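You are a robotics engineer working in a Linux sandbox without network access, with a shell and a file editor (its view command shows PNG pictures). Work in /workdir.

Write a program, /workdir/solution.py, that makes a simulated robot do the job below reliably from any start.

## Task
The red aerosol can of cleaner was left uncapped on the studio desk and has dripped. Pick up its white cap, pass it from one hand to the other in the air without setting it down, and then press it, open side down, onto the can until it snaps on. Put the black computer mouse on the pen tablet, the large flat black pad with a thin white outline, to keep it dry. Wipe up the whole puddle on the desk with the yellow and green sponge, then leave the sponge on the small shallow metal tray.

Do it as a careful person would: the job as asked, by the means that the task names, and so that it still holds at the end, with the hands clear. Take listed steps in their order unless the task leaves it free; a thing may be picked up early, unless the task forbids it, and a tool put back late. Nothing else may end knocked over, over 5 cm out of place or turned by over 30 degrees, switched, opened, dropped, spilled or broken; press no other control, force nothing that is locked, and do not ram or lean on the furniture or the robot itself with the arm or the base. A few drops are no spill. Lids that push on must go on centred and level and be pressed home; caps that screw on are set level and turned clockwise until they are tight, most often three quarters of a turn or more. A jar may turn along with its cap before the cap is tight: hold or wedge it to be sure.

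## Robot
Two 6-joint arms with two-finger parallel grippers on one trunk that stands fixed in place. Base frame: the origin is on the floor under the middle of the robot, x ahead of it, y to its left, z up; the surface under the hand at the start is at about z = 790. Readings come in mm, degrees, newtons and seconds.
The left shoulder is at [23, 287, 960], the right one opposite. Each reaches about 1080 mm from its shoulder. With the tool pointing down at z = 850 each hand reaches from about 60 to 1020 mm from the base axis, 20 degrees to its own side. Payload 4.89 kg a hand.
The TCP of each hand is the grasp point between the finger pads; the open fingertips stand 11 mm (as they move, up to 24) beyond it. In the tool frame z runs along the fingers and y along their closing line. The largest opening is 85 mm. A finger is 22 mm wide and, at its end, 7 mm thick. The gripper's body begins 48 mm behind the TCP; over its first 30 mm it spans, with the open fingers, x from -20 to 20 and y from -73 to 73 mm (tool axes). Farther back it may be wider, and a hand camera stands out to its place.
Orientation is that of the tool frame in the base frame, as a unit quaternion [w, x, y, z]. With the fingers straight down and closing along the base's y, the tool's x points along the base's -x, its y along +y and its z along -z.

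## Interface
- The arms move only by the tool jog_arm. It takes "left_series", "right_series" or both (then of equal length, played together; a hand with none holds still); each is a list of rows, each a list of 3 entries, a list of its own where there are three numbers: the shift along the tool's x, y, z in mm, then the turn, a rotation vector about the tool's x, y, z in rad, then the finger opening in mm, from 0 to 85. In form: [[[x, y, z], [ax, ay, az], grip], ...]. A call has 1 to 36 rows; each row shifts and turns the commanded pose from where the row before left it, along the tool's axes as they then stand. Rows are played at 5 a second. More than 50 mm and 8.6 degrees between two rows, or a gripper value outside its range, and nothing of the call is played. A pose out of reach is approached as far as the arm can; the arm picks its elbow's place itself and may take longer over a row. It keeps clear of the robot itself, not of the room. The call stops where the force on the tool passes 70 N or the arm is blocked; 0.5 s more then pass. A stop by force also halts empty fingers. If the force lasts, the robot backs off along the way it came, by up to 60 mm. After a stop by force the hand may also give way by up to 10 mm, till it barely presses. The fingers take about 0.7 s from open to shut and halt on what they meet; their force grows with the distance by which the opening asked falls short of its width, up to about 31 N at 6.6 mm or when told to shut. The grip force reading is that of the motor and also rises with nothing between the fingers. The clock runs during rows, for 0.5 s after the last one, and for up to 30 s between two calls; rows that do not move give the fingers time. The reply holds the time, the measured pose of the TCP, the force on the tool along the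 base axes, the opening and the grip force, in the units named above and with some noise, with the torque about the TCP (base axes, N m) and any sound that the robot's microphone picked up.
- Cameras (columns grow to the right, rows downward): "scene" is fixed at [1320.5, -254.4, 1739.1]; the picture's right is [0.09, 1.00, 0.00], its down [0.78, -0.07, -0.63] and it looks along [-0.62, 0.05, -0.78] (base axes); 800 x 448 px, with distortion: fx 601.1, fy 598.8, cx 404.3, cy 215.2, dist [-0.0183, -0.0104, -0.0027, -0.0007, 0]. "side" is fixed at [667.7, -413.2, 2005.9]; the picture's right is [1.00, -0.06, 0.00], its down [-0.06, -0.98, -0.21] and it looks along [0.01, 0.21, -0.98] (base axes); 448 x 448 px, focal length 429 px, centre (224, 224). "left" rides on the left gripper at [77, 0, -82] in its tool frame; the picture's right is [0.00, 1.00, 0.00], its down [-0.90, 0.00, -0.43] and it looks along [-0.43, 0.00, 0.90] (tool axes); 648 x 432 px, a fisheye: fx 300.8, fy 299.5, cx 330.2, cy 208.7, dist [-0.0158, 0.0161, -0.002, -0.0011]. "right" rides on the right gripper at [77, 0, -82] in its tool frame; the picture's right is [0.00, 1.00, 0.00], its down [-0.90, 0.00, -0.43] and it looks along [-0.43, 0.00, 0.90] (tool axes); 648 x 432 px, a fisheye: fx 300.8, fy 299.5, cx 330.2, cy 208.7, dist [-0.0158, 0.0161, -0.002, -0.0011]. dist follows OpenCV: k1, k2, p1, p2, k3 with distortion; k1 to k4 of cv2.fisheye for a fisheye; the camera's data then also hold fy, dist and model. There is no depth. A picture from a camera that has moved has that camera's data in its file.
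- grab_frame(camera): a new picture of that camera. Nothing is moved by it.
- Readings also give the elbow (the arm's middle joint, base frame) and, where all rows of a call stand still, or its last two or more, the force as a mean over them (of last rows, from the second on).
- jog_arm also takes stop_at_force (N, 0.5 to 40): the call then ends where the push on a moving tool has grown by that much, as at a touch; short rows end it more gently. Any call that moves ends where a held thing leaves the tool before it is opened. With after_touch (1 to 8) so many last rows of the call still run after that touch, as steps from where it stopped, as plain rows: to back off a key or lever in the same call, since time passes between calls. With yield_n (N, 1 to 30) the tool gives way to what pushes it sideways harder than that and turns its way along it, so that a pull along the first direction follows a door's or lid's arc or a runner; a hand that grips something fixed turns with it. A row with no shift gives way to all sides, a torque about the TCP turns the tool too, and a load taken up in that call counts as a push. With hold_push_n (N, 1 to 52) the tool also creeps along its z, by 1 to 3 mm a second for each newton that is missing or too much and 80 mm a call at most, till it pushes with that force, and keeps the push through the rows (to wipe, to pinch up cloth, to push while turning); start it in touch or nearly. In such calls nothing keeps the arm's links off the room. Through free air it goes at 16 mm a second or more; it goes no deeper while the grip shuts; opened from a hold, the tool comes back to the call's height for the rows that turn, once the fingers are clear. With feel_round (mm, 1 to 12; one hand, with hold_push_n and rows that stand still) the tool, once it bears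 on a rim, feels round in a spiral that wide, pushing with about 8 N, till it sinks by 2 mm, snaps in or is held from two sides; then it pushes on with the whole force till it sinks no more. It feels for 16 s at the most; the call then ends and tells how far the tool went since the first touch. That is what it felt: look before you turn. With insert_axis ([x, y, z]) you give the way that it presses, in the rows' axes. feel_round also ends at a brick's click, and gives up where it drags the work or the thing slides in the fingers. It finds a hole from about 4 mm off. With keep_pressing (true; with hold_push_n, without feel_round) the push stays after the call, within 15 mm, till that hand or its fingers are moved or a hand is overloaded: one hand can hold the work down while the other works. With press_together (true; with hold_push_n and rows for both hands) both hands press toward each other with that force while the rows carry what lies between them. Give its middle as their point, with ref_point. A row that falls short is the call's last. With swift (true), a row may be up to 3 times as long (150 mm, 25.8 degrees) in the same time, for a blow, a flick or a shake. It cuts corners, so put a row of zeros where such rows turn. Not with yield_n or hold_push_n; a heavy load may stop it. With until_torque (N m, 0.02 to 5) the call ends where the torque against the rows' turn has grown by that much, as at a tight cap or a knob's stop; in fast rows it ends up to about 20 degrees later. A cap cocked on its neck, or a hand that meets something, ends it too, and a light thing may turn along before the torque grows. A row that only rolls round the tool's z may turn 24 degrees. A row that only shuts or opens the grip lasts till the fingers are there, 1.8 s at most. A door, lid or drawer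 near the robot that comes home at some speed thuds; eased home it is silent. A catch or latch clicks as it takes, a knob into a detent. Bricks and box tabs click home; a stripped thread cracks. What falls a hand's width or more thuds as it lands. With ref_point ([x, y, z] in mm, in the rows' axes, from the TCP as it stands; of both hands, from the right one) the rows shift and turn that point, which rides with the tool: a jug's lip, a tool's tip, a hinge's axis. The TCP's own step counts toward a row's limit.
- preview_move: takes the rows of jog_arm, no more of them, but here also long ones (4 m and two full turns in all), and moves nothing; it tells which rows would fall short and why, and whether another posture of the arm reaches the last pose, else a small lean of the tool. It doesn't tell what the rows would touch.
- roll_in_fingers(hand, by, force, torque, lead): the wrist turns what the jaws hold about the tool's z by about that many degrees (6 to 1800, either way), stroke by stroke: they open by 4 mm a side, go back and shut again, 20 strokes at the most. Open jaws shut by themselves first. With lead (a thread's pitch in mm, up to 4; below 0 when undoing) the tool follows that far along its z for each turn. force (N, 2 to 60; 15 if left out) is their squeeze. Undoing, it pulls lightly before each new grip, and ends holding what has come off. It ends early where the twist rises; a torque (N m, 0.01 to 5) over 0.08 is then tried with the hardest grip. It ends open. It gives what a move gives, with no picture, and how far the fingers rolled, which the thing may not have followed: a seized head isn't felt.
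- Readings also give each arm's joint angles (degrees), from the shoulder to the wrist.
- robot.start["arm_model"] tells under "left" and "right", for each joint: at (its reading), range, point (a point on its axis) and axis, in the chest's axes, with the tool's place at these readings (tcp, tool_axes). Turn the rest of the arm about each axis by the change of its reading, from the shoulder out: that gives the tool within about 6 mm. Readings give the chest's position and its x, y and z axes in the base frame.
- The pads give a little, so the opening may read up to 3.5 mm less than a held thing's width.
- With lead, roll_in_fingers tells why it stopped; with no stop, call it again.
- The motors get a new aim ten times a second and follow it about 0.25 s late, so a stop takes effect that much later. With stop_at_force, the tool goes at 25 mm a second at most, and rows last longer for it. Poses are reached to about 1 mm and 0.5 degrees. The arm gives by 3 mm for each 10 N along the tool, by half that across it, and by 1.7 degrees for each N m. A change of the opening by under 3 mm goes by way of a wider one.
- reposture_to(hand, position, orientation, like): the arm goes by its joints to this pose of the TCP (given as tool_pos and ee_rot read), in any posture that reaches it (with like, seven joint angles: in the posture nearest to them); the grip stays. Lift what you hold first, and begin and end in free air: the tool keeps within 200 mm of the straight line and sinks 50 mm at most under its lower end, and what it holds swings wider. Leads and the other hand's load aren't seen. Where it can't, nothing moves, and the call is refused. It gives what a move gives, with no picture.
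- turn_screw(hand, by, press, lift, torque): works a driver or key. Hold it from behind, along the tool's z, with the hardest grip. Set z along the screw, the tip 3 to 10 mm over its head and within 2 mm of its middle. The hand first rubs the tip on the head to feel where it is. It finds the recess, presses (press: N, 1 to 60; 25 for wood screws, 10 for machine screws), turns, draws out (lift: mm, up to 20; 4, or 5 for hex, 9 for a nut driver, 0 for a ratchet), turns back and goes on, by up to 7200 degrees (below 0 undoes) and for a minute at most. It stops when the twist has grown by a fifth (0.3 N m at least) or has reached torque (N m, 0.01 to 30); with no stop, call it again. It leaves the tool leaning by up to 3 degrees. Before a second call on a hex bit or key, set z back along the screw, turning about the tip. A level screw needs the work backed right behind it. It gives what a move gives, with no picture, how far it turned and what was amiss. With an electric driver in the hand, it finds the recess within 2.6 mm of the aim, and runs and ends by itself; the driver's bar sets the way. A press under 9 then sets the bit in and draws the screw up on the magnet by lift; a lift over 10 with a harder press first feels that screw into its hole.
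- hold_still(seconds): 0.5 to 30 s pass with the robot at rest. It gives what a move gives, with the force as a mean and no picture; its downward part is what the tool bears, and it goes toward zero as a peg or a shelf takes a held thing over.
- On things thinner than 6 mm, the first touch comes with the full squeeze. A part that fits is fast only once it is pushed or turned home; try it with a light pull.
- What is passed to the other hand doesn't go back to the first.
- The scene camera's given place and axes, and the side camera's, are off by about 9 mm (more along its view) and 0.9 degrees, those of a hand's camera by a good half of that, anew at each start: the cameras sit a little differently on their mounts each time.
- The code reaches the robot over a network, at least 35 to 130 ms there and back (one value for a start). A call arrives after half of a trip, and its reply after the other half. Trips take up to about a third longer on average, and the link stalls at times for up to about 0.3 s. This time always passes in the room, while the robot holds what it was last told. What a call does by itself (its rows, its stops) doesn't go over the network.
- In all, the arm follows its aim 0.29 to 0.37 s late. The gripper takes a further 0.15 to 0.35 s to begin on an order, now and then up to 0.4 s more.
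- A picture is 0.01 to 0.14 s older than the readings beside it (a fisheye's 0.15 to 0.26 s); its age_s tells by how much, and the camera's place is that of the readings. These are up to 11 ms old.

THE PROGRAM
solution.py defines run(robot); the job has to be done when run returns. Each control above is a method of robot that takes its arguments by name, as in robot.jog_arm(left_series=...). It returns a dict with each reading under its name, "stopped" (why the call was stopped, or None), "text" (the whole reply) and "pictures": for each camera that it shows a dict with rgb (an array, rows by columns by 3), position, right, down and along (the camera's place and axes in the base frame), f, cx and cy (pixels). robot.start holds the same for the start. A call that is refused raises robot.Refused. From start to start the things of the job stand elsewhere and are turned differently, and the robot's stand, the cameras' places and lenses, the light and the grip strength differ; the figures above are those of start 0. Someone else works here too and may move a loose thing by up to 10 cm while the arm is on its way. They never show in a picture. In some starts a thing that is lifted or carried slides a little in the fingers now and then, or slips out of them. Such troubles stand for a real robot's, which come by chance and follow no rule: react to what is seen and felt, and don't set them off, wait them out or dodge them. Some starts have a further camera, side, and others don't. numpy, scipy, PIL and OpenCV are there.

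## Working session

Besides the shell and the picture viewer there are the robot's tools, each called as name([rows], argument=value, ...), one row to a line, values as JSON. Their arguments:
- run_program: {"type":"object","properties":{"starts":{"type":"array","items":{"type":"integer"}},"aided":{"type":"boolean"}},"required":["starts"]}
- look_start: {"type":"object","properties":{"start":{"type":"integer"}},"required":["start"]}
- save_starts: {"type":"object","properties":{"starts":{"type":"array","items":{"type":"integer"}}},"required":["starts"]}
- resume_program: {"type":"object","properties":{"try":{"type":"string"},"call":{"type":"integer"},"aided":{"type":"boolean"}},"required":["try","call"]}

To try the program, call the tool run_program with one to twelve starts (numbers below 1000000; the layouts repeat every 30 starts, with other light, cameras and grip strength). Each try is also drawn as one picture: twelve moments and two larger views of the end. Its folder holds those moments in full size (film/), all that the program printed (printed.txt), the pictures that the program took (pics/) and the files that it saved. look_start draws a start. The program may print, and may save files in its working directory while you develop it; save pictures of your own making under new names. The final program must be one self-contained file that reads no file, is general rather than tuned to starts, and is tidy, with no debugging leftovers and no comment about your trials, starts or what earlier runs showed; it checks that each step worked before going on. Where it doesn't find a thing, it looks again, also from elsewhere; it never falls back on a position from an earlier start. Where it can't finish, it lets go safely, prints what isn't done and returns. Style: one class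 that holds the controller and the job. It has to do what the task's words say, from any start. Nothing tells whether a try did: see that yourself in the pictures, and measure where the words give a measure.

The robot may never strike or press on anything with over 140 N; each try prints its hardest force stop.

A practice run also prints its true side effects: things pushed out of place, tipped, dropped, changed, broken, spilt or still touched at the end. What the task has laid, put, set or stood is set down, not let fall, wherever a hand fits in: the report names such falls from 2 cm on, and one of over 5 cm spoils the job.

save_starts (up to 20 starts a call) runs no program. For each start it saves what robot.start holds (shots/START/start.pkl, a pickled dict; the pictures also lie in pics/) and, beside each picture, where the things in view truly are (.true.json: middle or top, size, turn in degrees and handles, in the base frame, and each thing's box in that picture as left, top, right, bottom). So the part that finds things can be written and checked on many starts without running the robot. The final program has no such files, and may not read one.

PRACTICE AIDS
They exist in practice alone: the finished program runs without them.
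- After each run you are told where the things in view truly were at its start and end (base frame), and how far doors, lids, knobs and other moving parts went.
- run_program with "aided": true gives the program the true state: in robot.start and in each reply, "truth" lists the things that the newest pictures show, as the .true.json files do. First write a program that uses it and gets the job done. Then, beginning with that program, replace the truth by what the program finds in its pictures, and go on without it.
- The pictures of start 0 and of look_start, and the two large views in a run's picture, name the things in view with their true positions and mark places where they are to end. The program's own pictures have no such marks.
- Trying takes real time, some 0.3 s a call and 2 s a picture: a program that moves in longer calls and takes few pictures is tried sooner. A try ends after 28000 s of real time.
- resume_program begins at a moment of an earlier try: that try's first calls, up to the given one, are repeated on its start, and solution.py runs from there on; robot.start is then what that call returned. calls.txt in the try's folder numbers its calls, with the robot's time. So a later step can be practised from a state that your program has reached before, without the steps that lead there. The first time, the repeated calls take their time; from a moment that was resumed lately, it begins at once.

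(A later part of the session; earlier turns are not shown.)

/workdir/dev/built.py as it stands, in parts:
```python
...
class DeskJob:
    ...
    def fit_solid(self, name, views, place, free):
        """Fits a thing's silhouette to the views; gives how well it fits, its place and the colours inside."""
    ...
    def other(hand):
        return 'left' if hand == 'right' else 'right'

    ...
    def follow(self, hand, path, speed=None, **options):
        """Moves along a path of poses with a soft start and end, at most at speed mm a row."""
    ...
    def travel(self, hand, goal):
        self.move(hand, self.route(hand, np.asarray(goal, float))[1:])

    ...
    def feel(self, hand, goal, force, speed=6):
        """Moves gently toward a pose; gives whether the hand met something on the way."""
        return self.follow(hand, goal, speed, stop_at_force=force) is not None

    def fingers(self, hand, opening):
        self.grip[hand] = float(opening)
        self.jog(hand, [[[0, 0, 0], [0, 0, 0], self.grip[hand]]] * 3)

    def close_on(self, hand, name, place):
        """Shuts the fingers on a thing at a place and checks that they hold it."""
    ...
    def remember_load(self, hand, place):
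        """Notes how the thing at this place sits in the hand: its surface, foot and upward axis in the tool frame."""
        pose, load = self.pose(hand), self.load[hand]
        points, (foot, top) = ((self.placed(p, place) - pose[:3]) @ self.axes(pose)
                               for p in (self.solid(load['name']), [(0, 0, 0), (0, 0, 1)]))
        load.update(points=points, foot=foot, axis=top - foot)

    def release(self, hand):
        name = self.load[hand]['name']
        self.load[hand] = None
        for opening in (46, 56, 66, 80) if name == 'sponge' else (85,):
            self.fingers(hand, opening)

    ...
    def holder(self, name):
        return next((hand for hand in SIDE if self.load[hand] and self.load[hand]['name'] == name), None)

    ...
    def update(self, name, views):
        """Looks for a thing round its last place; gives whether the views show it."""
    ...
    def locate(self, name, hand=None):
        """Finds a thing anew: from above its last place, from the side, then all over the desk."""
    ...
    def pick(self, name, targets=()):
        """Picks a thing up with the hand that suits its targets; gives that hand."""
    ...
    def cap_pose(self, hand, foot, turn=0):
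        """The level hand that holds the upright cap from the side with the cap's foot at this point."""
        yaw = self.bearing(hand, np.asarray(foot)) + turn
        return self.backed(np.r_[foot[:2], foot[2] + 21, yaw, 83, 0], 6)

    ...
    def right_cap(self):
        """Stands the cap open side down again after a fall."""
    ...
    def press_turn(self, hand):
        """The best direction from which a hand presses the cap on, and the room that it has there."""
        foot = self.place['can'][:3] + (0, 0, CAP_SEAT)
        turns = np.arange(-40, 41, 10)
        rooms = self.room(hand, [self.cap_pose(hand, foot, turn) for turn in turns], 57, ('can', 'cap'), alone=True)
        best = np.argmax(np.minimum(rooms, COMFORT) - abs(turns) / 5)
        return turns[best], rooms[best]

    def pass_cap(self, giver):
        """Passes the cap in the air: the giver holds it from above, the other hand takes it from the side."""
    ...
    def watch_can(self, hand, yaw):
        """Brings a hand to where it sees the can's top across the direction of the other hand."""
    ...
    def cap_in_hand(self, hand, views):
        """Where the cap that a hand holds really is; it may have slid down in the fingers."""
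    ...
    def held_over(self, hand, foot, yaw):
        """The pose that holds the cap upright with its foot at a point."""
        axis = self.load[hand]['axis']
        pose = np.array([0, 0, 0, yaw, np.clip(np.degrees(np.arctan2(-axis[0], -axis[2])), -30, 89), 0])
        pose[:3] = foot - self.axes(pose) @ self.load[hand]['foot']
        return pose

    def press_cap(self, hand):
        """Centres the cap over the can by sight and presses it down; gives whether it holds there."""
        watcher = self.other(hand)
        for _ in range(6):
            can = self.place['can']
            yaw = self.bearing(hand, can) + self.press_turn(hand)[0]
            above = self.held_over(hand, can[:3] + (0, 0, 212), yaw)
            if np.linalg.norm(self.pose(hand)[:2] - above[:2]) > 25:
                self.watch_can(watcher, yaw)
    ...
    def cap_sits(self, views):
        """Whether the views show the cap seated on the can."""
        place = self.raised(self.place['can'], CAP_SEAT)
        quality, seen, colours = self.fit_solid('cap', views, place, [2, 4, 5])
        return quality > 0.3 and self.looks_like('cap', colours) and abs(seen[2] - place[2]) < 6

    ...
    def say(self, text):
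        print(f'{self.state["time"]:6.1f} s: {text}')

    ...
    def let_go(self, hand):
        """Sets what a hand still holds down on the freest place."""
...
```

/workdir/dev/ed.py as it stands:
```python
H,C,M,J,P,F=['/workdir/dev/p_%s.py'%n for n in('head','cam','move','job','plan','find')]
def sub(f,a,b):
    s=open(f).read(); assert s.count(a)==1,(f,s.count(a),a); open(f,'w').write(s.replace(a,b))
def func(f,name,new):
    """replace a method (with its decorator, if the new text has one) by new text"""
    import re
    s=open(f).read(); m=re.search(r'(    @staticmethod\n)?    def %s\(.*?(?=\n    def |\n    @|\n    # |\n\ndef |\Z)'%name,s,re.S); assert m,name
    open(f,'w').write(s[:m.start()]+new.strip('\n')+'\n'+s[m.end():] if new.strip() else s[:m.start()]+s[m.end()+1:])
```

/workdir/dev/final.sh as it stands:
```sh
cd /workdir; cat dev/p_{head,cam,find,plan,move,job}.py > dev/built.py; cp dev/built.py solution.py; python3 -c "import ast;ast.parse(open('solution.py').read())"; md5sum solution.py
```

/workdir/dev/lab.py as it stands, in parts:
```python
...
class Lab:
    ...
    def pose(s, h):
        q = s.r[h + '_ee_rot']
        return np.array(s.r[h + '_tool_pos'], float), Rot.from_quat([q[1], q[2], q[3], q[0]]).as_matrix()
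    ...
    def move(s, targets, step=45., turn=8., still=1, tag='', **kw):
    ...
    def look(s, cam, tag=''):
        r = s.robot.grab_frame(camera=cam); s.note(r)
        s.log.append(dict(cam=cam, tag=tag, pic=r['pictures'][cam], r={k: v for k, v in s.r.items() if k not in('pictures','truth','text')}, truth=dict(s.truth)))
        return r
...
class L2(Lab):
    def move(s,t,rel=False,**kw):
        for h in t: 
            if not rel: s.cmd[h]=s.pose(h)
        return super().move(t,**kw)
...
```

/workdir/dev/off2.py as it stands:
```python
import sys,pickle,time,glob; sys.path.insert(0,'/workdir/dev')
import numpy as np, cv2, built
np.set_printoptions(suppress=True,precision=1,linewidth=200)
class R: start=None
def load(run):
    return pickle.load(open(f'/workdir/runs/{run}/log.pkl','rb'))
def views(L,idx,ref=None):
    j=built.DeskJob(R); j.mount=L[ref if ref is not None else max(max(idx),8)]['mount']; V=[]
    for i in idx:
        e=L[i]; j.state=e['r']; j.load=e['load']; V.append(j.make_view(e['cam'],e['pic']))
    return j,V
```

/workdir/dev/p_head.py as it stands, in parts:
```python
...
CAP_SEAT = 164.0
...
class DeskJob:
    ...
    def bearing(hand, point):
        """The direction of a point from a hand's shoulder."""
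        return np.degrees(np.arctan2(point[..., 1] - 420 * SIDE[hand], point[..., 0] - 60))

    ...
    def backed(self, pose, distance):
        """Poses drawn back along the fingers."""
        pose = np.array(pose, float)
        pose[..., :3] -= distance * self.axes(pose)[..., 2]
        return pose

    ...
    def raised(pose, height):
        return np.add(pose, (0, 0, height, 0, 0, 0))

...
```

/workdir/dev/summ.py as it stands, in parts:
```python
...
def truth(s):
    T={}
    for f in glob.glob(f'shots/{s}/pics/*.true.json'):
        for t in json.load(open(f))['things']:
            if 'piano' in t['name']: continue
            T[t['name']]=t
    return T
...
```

```bash
cd /workdir; cat > dev/t_can2.py <<'EOF'
from off2 import *
import os
from multiprocessing import Pool
def one(run):
    try: L=load(run)
    except Exception as e: return None
    out=[]
    for i in range(9,len(L)-1):
        a,b=L[i],L[i+1]
        try:
            if a['cam']==b['cam'] or a['cam'] not in built.SIDE or b['cam'] not in built.SIDE or not b['load'][b['cam']] or b['load'][b['cam']]['name']!='cap': continue
            if a['r']['time']<b['r']['time']-1 or np.linalg.norm(np.array(b['r'][b['cam']+'_tool_pos'][:2])-b['place']['can'][:2])>25: continue
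            t=np.array(b['truth']['oven cleaner can']['centre'][:2])
        except Exception: continue
        j,V=views(L,[i,i+1]); j.place={k:v.copy() for k,v in b['place'].items()}
        ok=j.update('can',V[:1]); q,p,_=j.fit_solid('can',V,j.place['can'],[0,1])
        out.append(f'{ok} one {np.linalg.norm(j.place["can"][:2]-t):.1f} both {np.linalg.norm(p[:2]-t):.1f} q{q:.2f}')
    return out and run+' '+' | '.join(out)
if __name__=='__main__':
    with Pool(2) as p:
        for r in p.imap(one,sorted(f.split('/')[-2] for f in glob.glob('/workdir/runs/*/log.pkl'))):
            if r: print(r,flush=True)
EOF
cd dev; OMP_NUM_THREADS=1 python3 t_can2.py; cd ..; cat > solution.py <<'EOF'
import sys; sys.path.insert(0,'/workdir/dev')
from wrap import Dev
import numpy as np
class D(Dev):
    def jog(s,hand,rows,**o):
        r=super().jog(hand,rows,**o); st=s.state
        print(o,s.pose(hand),'F',st[hand+'_force'],(st['stopped'] or '')[:40],st.get('heard'),[(k,v) for k,v in st.items() if 'mean' in k])
        return r
    def tr(s):
        r=s.robot.grab_frame(camera='left')
        print('   ',[(k,v.get('centre'),v.get('tilt')) for k,v in s.truth.items() if k in('lid','oven cleaner can')])
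    def w(s):
        for _ in range(2):
            r=s.robot.hold_still(seconds=1); print('   still',r['right_force'],[(k,v) for k,v in r.items() if 'mean' in k])
def run(robot):
    s=D(robot); hand='right'; s.grip[hand]=0.
    seat=s.raised(s.pose(hand),-42); print('seat',seat); s.w()
    s.feel(hand, s.raised(seat, 5), 12, 4); s.tr()
    for force in (20, 8):
        if force < 10 or 'snap' not in s.heard:
            s.feel(hand, np.r_[s.pose(hand)[:2], seat[2] - 14, seat[3:]], force, 1.5); s.tr()
    low=s.pose(hand); s.w()
    for h in (4,8):
        s.follow(hand, s.raised(low, h), 1.5); s.w(); s.tr()
    s.feel(hand, s.raised(low,-4), 6, 1); s.w(); s.tr()
EOF
```

```text
012_start14 True one 4.5 both 0.7 q0.40
012_start17 True one 2.6 both 0.9 q0.46
012_start21 True one 2.1 both 2.0 q0.44
012_start24 True one 0.8 both 1.0 q0.52
012_start26 True one 0.8 both 0.7 q0.41
012_start5 True one 2.0 both 0.5 q0.47
012_start7 True one 2.2 both 2.1 q0.53
015_start30 True one 3.9 both 1.2 q0.44
015_start31 True one 1.7 both 1.0 q0.47
015_start32 True one 4.4 both 1.2 q0.46
015_start33 True one 2.6 both 0.5 q0.49
015_start36 True one 2.9 both 1.3 q0.46
015_start50 True one 2.2 both 1.5 q0.52 | True one 2.6 both 1.1 q0.47
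015_start55 True one 5.1 both 1.6 q0.48
019_start63 True one 1.3 both 0.1 q0.49
019_start64 True one 2.1 both 1.9 q0.50
019_start66 True one 2.7 both 1.4 q0.49
019_start68 True one 3.1 both 1.2 q0.49
019_start70 True one 5.5 both 2.7 q0.47
019_start71 True one 2.1 both 1.8 q0.52
019_start72 True one 3.1 both 1.4 q0.50
019_start75 True one 4.1 both 2.3 q0.48
019_start78 True one 1.4 both 1.2 q0.46
024_start100 True one 4.0 both 1.8 q0.49
027_start100 True one 3.4 both 2.2 q0.53
028_start100 True one 3.9 both 1.8 q0.52
028_start101 True one 5.8 both 1.2 q0.42 | True one 7.0 both 1.0 q0.41
028_start104 True one 4.7 both 1.1 q0.42
```

resume_program(try="031_start131", call=38, aided=true)

```text
start 131: the program ran to its end; ended at 127 s after 22 calls; force stops 0; side effects: polish aerosol/cap is still touched; bench sponge was laid on the spill, not wiped over it; picture: runs/033_start131/film.png
truly, at the start (base frame, mm): lid middle [580.0, -80.0, 816.0], turned -90.0 degrees; oven cleaner can middle [689.0, -88.0, 887.0], turned -106.0 degrees; computer mouse middle [556.0, 278.0, 811.0], turned -101.0 degrees; pen tablet middle [740.0, -390.0, 794.0], turned -87.0 degrees; bench sponge middle [732.0, 98.0, 806.0]; parts tray middle [496.0, -329.0, 797.0], turned -90.0 degrees; stage piano a sharp four key middle [477.0, 216.0, 736.0], turned to -0.0 degrees (shut 0.0, open 3.0); stage piano c sharp five key middle [477.0, 174.0, 736.0], turned to -0.0 degrees (shut 0.0, open 3.0); stage piano g sharp four key middle [477.0, 243.0, 736.0], turned to -0.0 degrees (shut 0.0, open 3.0); stage piano f sharp four key middle [477.0, 269.0, 736.0], turned to -0.0 degrees (shut 0.0, open 3.0); stage piano d sharp five key middle [477.0, 146.0,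 736.0], turned to -0.0 degrees (shut 0.0, open 3.0); stage piano b four key middle [440.0, 205.0, 728.0], turned to -0.0 degrees (shut 0.0, open 3.0); stage piano c five key middle [441.0, 186.0, 728.0], turned to -0.0 degrees (shut 0.0, open 3.0); stage piano d sharp four key middle [477.0, 311.0, 736.0], turned to -0.0 degrees (shut 0.0, open 3.0); stage piano a four key middle [440.0, 230.0, 728.0], turned to -0.0 degrees (shut 0.0, open 3.0); stage piano f sharp five key middle [477.0, 104.0, 736.0], turned to -0.0 degrees (shut 0.0, open 3.0)
truly, at the end (base frame, mm): lid middle [688.0, -87.0, 980.0], turned -113.0 degrees; oven cleaner can middle [688.0, -87.0, 888.0], turned -106.0 degrees; computer mouse middle [556.0, 278.0, 811.0], turned -101.0 degrees; pen tablet middle [740.0, -390.0, 794.0], turned -87.0 degrees; bench sponge middle [732.0, 98.0, 806.0]; parts tray middle [496.0, -329.0, 797.0], turned -90.0 degrees; workstation b six key middle [878.0, -84.0, 854.0], turned to -0.0 degrees (shut 0.0, open 3.0); workstation a six key middle [877.0, -59.0, 854.0], turned to -0.0 degrees (shut 0.0, open 3.0); workstation g six key middle [877.0, -34.0, 854.0], turned to -0.0 degrees (shut 0.0, open 3.0); workstation c seven key middle [887.0, -105.0, 854.0], turned to -0.0 degrees (shut 0.0, open 3.0); workstation f six key middle [878.0, -9.0, 854.0], turned to -0.0 degrees (shut 0.0, open 3.0); workstation e six key middle [879.0, 10.0, 854.0], turned to -0.0 degrees (shut 0.0, open 3.0); workstation a sharp six key middle [914.0, -73.0, 861.0], turned to -0.0 degrees (shut 0.0, open 3.0); workstation g sharp six key middle [914.0, -47.0, 861.0], turned to -0.0 degrees (shut 0.0, open 3.0); workstation d six key middle [879.0, 36.0, 854.0], turned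 to -0.0 degrees (shut 0.0, open 3.0); workstation f sharp six key middle [914.0, -20.0, 861.0], turned to -0.0 degrees (shut 0.0, open 3.0)
truly, parts that move: stage piano a sharp four key turns from 0 (shut) to 3 (open) degrees: -0 at the start, -0 to -0 on the way, -0 at the end; stage piano c sharp five key turns from 0 (shut) to 3 (open) degrees: -0 at the start, -0 to -0 on the way, -0 at the end; stage piano g sharp four key turns from 0 (shut) to 3 (open) degrees: -0 at the start, -0 to -0 on the way, -0 at the end; stage piano f sharp four key turns from 0 (shut) to 3 (open) degrees: -0 at the start, -0 to -0 on the way, -0 at the end; stage piano d sharp five key turns from 0 (shut) to 3 (open) degrees: -0 at the start, -0 to -0 on the way, -0 at the end; stage piano b four key turns from 0 (shut) to 3 (open) degrees: -0 at the start, -0 to -0 on the way, -0 at the end; stage piano c five key turns from 0 (shut) to 3 (open) degrees: -0 at the start, -0 to -0 on the way, -0 at the end; stage piano d sharp four key turns from 0 (shut) to 3 (open) degrees: -0 at the start, -0 to -0 on the way, -0 at the end
seat [685.  -88.6 974.1  27.8  83.4   0. ]
   still [0.8, 0.6, 0.7] [('left_mean force', [-0.19, -0.07, 0.18]), ('right_mean force', [0.13, 0.02, -0.31])]
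   still [0.5, -0.5, -0.4] [('left_mean force', [0.01, -0.07, 0.22]), ('right_mean force', [0.28, -0.02, -0.25])]
{'stop_at_force': 12} [684.7 -88.6 979.2  27.8  83.4   0. ] F [0.6, -0.9, 0.0]  None []
    [('lid', [688.0, -87.0, 984.0], 0), ('oven cleaner can', [689.0, -88.0, 887.0], 0)]
{'stop_at_force': 20} [684.9 -89.2 975.1  27.7  83.9  -0.2] F [-0.2, 0.0, 0.7] stopped in row 16 (right hand): the forc snap []
    [('lid', [688.0, -87.0, 980.0], 0), ('oven cleaner can', [688.0, -87.0, 888.0], 0)]
{'stop_at_force': 8} [684.7 -89.2 975.   27.7  83.9  -0.2] F [-0.1, -1.0, 1.2] stopped in row 5 (right hand): the force None []
    [('lid', [688.0, -87.0, 980.0], 0), ('oven cleaner can', [688.0, -87.0, 888.0], 0)]
   still [0.8, -0.4, -0.7] [('left_mean force', [0.01, -0.04, -0.19]), ('right_mean force', [0.69, -0.37, 0.23])]
   still [0.9, -0.5, 0.5] [('left_mean force', [0.2, -0.01, -0.08]), ('right_mean force', [0.41, -0.18, 0.05])]
{} [684.6 -88.8 979.1  27.8  83.1   0.1] F [-0.8, 0.0, -2.7]  None []
   still [-0.7, 0.3, -3.0] [('left_mean force', [0.14, 0.01, 0.2]), ('right_mean force', [0.17, -0.04, -3.16])]
   still [0.4, 0.3, -3.6] [('left_mean force', [-0.22, 0.04, -0.02]), ('right_mean force', [-0.03, 0.16, -2.98])]
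    [('lid', [689.0, -87.0, 983.0], 1), ('oven cleaner can', [687.0, -87.0, 891.0], 1)]
{} [685.  -88.6 982.6  27.8  83.9  -0.1] F [0.1, 0.2, -2.9]  None []
   still [0.3, 0.1, -2.8] [('left_mean force', [0.15, 0.06, -0.01]), ('right_mean force', [0.19, 0.1, -3.26])]
   still [-0.6, 0.1, -3.8] [('left_mean force', [-0.13, -0.1, -0.02]), ('right_mean force', [-0.24, -0.12, -2.94])]
    [('lid', [689.0, -87.0, 987.0], 0), ('oven cleaner can', [689.0, -87.0, 895.0], 0)]
{'stop_at_force': 6} [684.4 -89.1 975.3  27.7  83.9  -0.2] F [0.2, 0.4, -0.1] stopped in row 19 (right hand): the forc None []
   still [0.8, 0.2, -0.2] [('left_mean force', [0.02, -0.08, -0.01]), ('right_mean force', [0.76, 0.02, 0.09])]
   still [0.6, -0.2, 0.0] [('left_mean force', [0.14, -0.02, 0.13]), ('right_mean force', [0.53, 0.06, -0.05])]
    [('lid', [688.0, -87.0, 980.0], 0), ('oven cleaner can', [688.0, -87.0, 888.0], 0)]
```

```bash
cd /workdir; cat > dev/e1.py <<'EOF'
from ed import *
func(J,'press_cap','''    def centre_cap(self, hand):
        """Brings the cap level over the can's axis, going by both hands' views of the two; gives the hand's yaw."""
        watcher = self.other(hand)
        for _ in range(6):
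            can = self.place['can']
            yaw = self.bearing(hand, can) + self.press_turn(hand)[0]
            above = self.held_over(hand, can[:3] + (0, 0, 212), yaw)
            if np.linalg.norm(self.pose(hand)[:2] - above[:2]) > 25:
                self.watch_can(watcher, yaw)
                if not self.update('can', [self.look(watcher)]):
                    self.locate('can', watcher)
                if np.linalg.norm(self.place['can'][:2] - can[:2]) > 25:
                    continue
                self.travel(hand, self.raised(above, 15))
            self.move(hand, above, 12)
            views = [self.look(watcher), self.look(hand)]
            cap = self.cap_in_hand(hand, views)
            self.remember_load(hand, cap)
            if not self.update('can', views[:1]):
                self.locate('can', watcher)
                self.watch_can(watcher, yaw)
                continue
            self.place['can'] = self.fit_solid('can', views, self.place['can'], [0, 1])[1]
            if np.linalg.norm(cap[:2] - self.place['can'][:2]) < 5 and abs(cap[4:]).max() < 6:
                return yaw
        raise RuntimeError('the cap is not centred and level over the can')

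    def bears_can(self, hand, weight):
        """Whether the can adds to the weight in the hand when the cap is lifted a little; it is set down again."""
        pose = self.pose(hand)
        self.follow(hand, self.raised(pose, 6), 1.5)
        return self.weigh(hand) > weight + 1.5 and self.feel(hand, self.raised(pose, -5), 6, 1)

    def press_cap(self, hand):
        """Presses the cap down onto the can until it is heard to snap on or felt to hold."""
        yaw = self.centre_cap(hand)
        seat = self.held_over(hand, self.place['can'][:3] + (0, 0, CAP_SEAT), yaw)
        self.move(hand, self.raised(seat, 42), 10)
        weight, self.heard = self.weigh(hand), ''
        self.feel(hand, self.raised(seat, 5), 12, 4)
        if self.pose(hand)[2] < seat[2] + 10:
            for force in (20, 30, 8):
                if force < 10 or 'snap' not in self.heard:
                    self.feel(hand, np.r_[self.pose(hand)[:2], seat[2] - 14, seat[3:]], force, 1.5)
            if 'snap' in self.heard or self.bears_can(hand, weight):
                self.say('the cap has snapped on')
                return
        self.move(hand, self.raised(seat, 48), 12)
        self.watch_can(self.other(hand), yaw + self.random.uniform(-30, 30))
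        raise RuntimeError('the cap did not snap on')
''')
func(J,'cap_can','''    def cap_on_can(self):
        """Looks from two sides whether the cap sits on the can."""
        self.locate('can', self.giver)
        views = []
        for turn in (-40, 20):
            self.watch_can(self.giver, self.bearing(self.other(self.giver), self.place['can']) + turn)
            views.append(self.look(self.giver))
        return self.cap_sits(views)

    def lift_off_can(self, hand):
        """Takes the cap that has slipped onto the can up again, to press it on properly."""
        place = self.raised(self.place['can'], CAP_SEAT)
        take = self.cap_pose(hand, place, self.press_turn(hand)[0])
        self.grip[hand] = 85.0
        self.travel(hand, self.backed(take, 100))
        if self.feel(hand, take, 3):
            self.move(hand, self.backed(take, 100))
            raise RuntimeError(f'the {hand} hand met something before the cap')
        self.close_on(hand, 'cap', place)
        self.fallen = False

    def cap_can(self):
        """Picks the cap up, passes it to the other hand and presses it onto the can."""
        if self.passed and not self.holder('cap') and self.cap_on_can():
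            if self.capped:
                return
            self.lift_off_can(self.other(self.giver))
        if 'can' not in self.place:
            self.locate('can')
        if self.fallen:
            if self.holder('cap'):
                self.let_go(self.holder('cap'))
            self.right_cap()
        if not self.holder('cap'):
            hand = self.pick('cap')
            self.spare = self.spare or [self.pose(hand)[:2]]
            self.giver = self.giver if self.passed else hand
        taker = self.other(self.giver)
        if self.load[self.giver]:
            self.pass_cap(self.giver)
        self.press_cap(taker)
        self.release(taker)
        self.capped = True
        self.move(taker, self.backed(self.pose(taker), 90), 20)
        if not self.cap_sits([self.look(self.giver)]):
            raise RuntimeError('the cap is not seen on the can')
''')
sub(M,'''    def fingers(self, hand, opening):
''','''    def weigh(self, hand):
        """The weight that a hand bears."""
        self.state = self.robot.hold_still(seconds=1)
        return -self.state[hand + '_mean force'][2]

    def fingers(self, hand, opening):
''')
EOF
python3 dev/e1.py; bash dev/final.sh; awk 'length>120{print FILENAME": "FNR}' solution.py; sed -n 56,75p dev/keep/138/calls.txt | tr '\n' ';'; ls dev/keep/138/*.png | sed 's/.*\///' | sort -n | sed -n 18,32p | tr '\n' ' '
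```

```text
b6ef0fba68cd3eeb782b8e4a78efc60d  solution.py
56 136.3 s jog_arm;57 138.4 s jog_arm;58 148.1 s jog_arm;59 156.8 s jog_arm;60 157.7 s jog_arm;61 159.4 s jog_arm;62 162.5 s jog_arm;63 162.6 s grab_frame;64 165.4 s jog_arm;65 165.4 s grab_frame;66 167.7 s jog_arm;67 167.7 s grab_frame;68 169.4 s jog_arm;69 171.7 s jog_arm;70 171.7 s grab_frame;71 173.9 s jog_arm;72 174.0 s grab_frame;73 177.7 s jog_arm;74 180.0 s jog_arm;75 181.3 s jog_arm;057_left.png 061_left.png 066_right.png 069_right.png 071_right.png 083_right.png 086_right.png 088_right.png 091_right.png 093_right.png 100_right.png 104_right.png 106_right.png 109_right.png 112_left.png 
```

```bash
cd /workdir; md5sum solution.py; wc -l solution.py dev/p_*.py; cat dev/wrap.py; cat dev/final.sh dev/build.sh
```

```text
b6ef0fba68cd3eeb782b8e4a78efc60d  solution.py
  1591 solution.py
   126 dev/p_cam.py
   293 dev/p_find.py
   157 dev/p_head.py
   570 dev/p_job.py
   110 dev/p_move.py
   335 dev/p_plan.py
  3182 total
import sys,pickle,traceback,copy,time; sys.path.insert(0,'/workdir/dev')
import numpy as np
np.set_printoptions(suppress=True,precision=1,linewidth=200)
import built
class Count:
    def __init__(s,robot,dev): s.r=robot; s.dev=dev; s.start=robot.start; s.Refused=robot.Refused; s.n=0
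    def __getattr__(s,k):
        f=getattr(s.r,k)
        def g(**a):
            s.dev.snap(s.n); r=f(**a); s.n+=1
            for t in r.get('truth') or []:
                if 'key' not in t['name'] and 'clip' not in t['name']: s.dev.truth[t['name']]=t
            return r
        return g
OWN=('robot','state','log','out','truth','t0','snaps','fits','excess')
class Dev(built.DeskJob):
    def __init__(s,robot):
        super().__init__(Count(robot,s)); s.log=[]; s.out=open('out.txt','w',buffering=1); s.truth={}; s.t0=time.time(); s.snaps={}; s.fits=[]
    def snap(s,n): s.snaps[n]=copy.deepcopy({k:v for k,v in s.__dict__.items() if k not in OWN})
    def restore(s,run,n):
        s.__dict__.update(pickle.load(open(f'/workdir/runs/{run}/snaps.pkl','rb'))[n]); s.robot.n=n; return s
    def say(s,t): print(f'{s.state["time"]:6.1f} c{s.robot.n} [{len(s.log)}] {t}',file=s.out)
    def shot(s,cam,tag=''):
        r=s.robot.grab_frame(camera=cam); s.keep(cam,r['pictures'][cam],tag)
    def keep(s,cam,pic,tag=''):
        s.log.append(dict(cam=cam,tag=tag,pic=pic,r={k:v for k,v in s.state.items() if k not in('pictures','truth','text')},truth=dict(s.truth),load=copy.deepcopy(s.load),place=copy.deepcopy(s.place),mount=dict(s.mount)))
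    def make_view(s,hand,pic):
        s.keep(hand,pic); return super().make_view(hand,pic)
    def find(s,name,views,*a,**k):
        p=super().find(name,views,*a,**k)
        s.say(f'  find {name} {None if p is None else p} '+' '.join(f'{f[0]:.2f}@{int(f[1][0])},{int(f[1][1])}' for f in sorted(s.fits,key=lambda f:-f[0])[:3])); return p
    def jog(s,hand,rows,**o):
        try: return super().jog(hand,rows,**o)
        finally:
            if s.state['stopped'] or s.state.get('heard'): s.say(f"  {hand} {s.pose(hand)} F{s.state[hand+'_force']} {(s.state['stopped'] or '')[:60]} {s.state.get('heard') or ''}")
    def close_on(s,hand,*a,**k):
        super().close_on(hand,*a,**k); s.say(f"  grip {hand} {s.pose(hand)} {s.state[hand+'_opening']} {s.state[hand+'_gripper_force']}")
    def go(s,f=None):
        try: (f or s.run)()
        except Exception: traceback.print_exc(file=s.out); print('CRASH')
        s.say(f'real {time.time()-s.t0:.0f} {s.mount}'); pickle.dump(s.log,open('log.pkl','wb')); pickle.dump(s.snaps,open('snaps.pkl','wb'))
cd /workdir; cat dev/p_{head,cam,find,plan,move,job}.py > dev/built.py; cp dev/built.py solution.py; python3 -c "import ast;ast.parse(open('solution.py').read())"; md5sum solution.py
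cd /workdir; cat dev/p_{head,cam,find,plan,move,job}.py > dev/built.py
cat > solution.py <<'END'
import sys; sys.path.insert(0,'/workdir/dev')
from wrap import Dev
def run(robot): Dev(robot).go()
END
```

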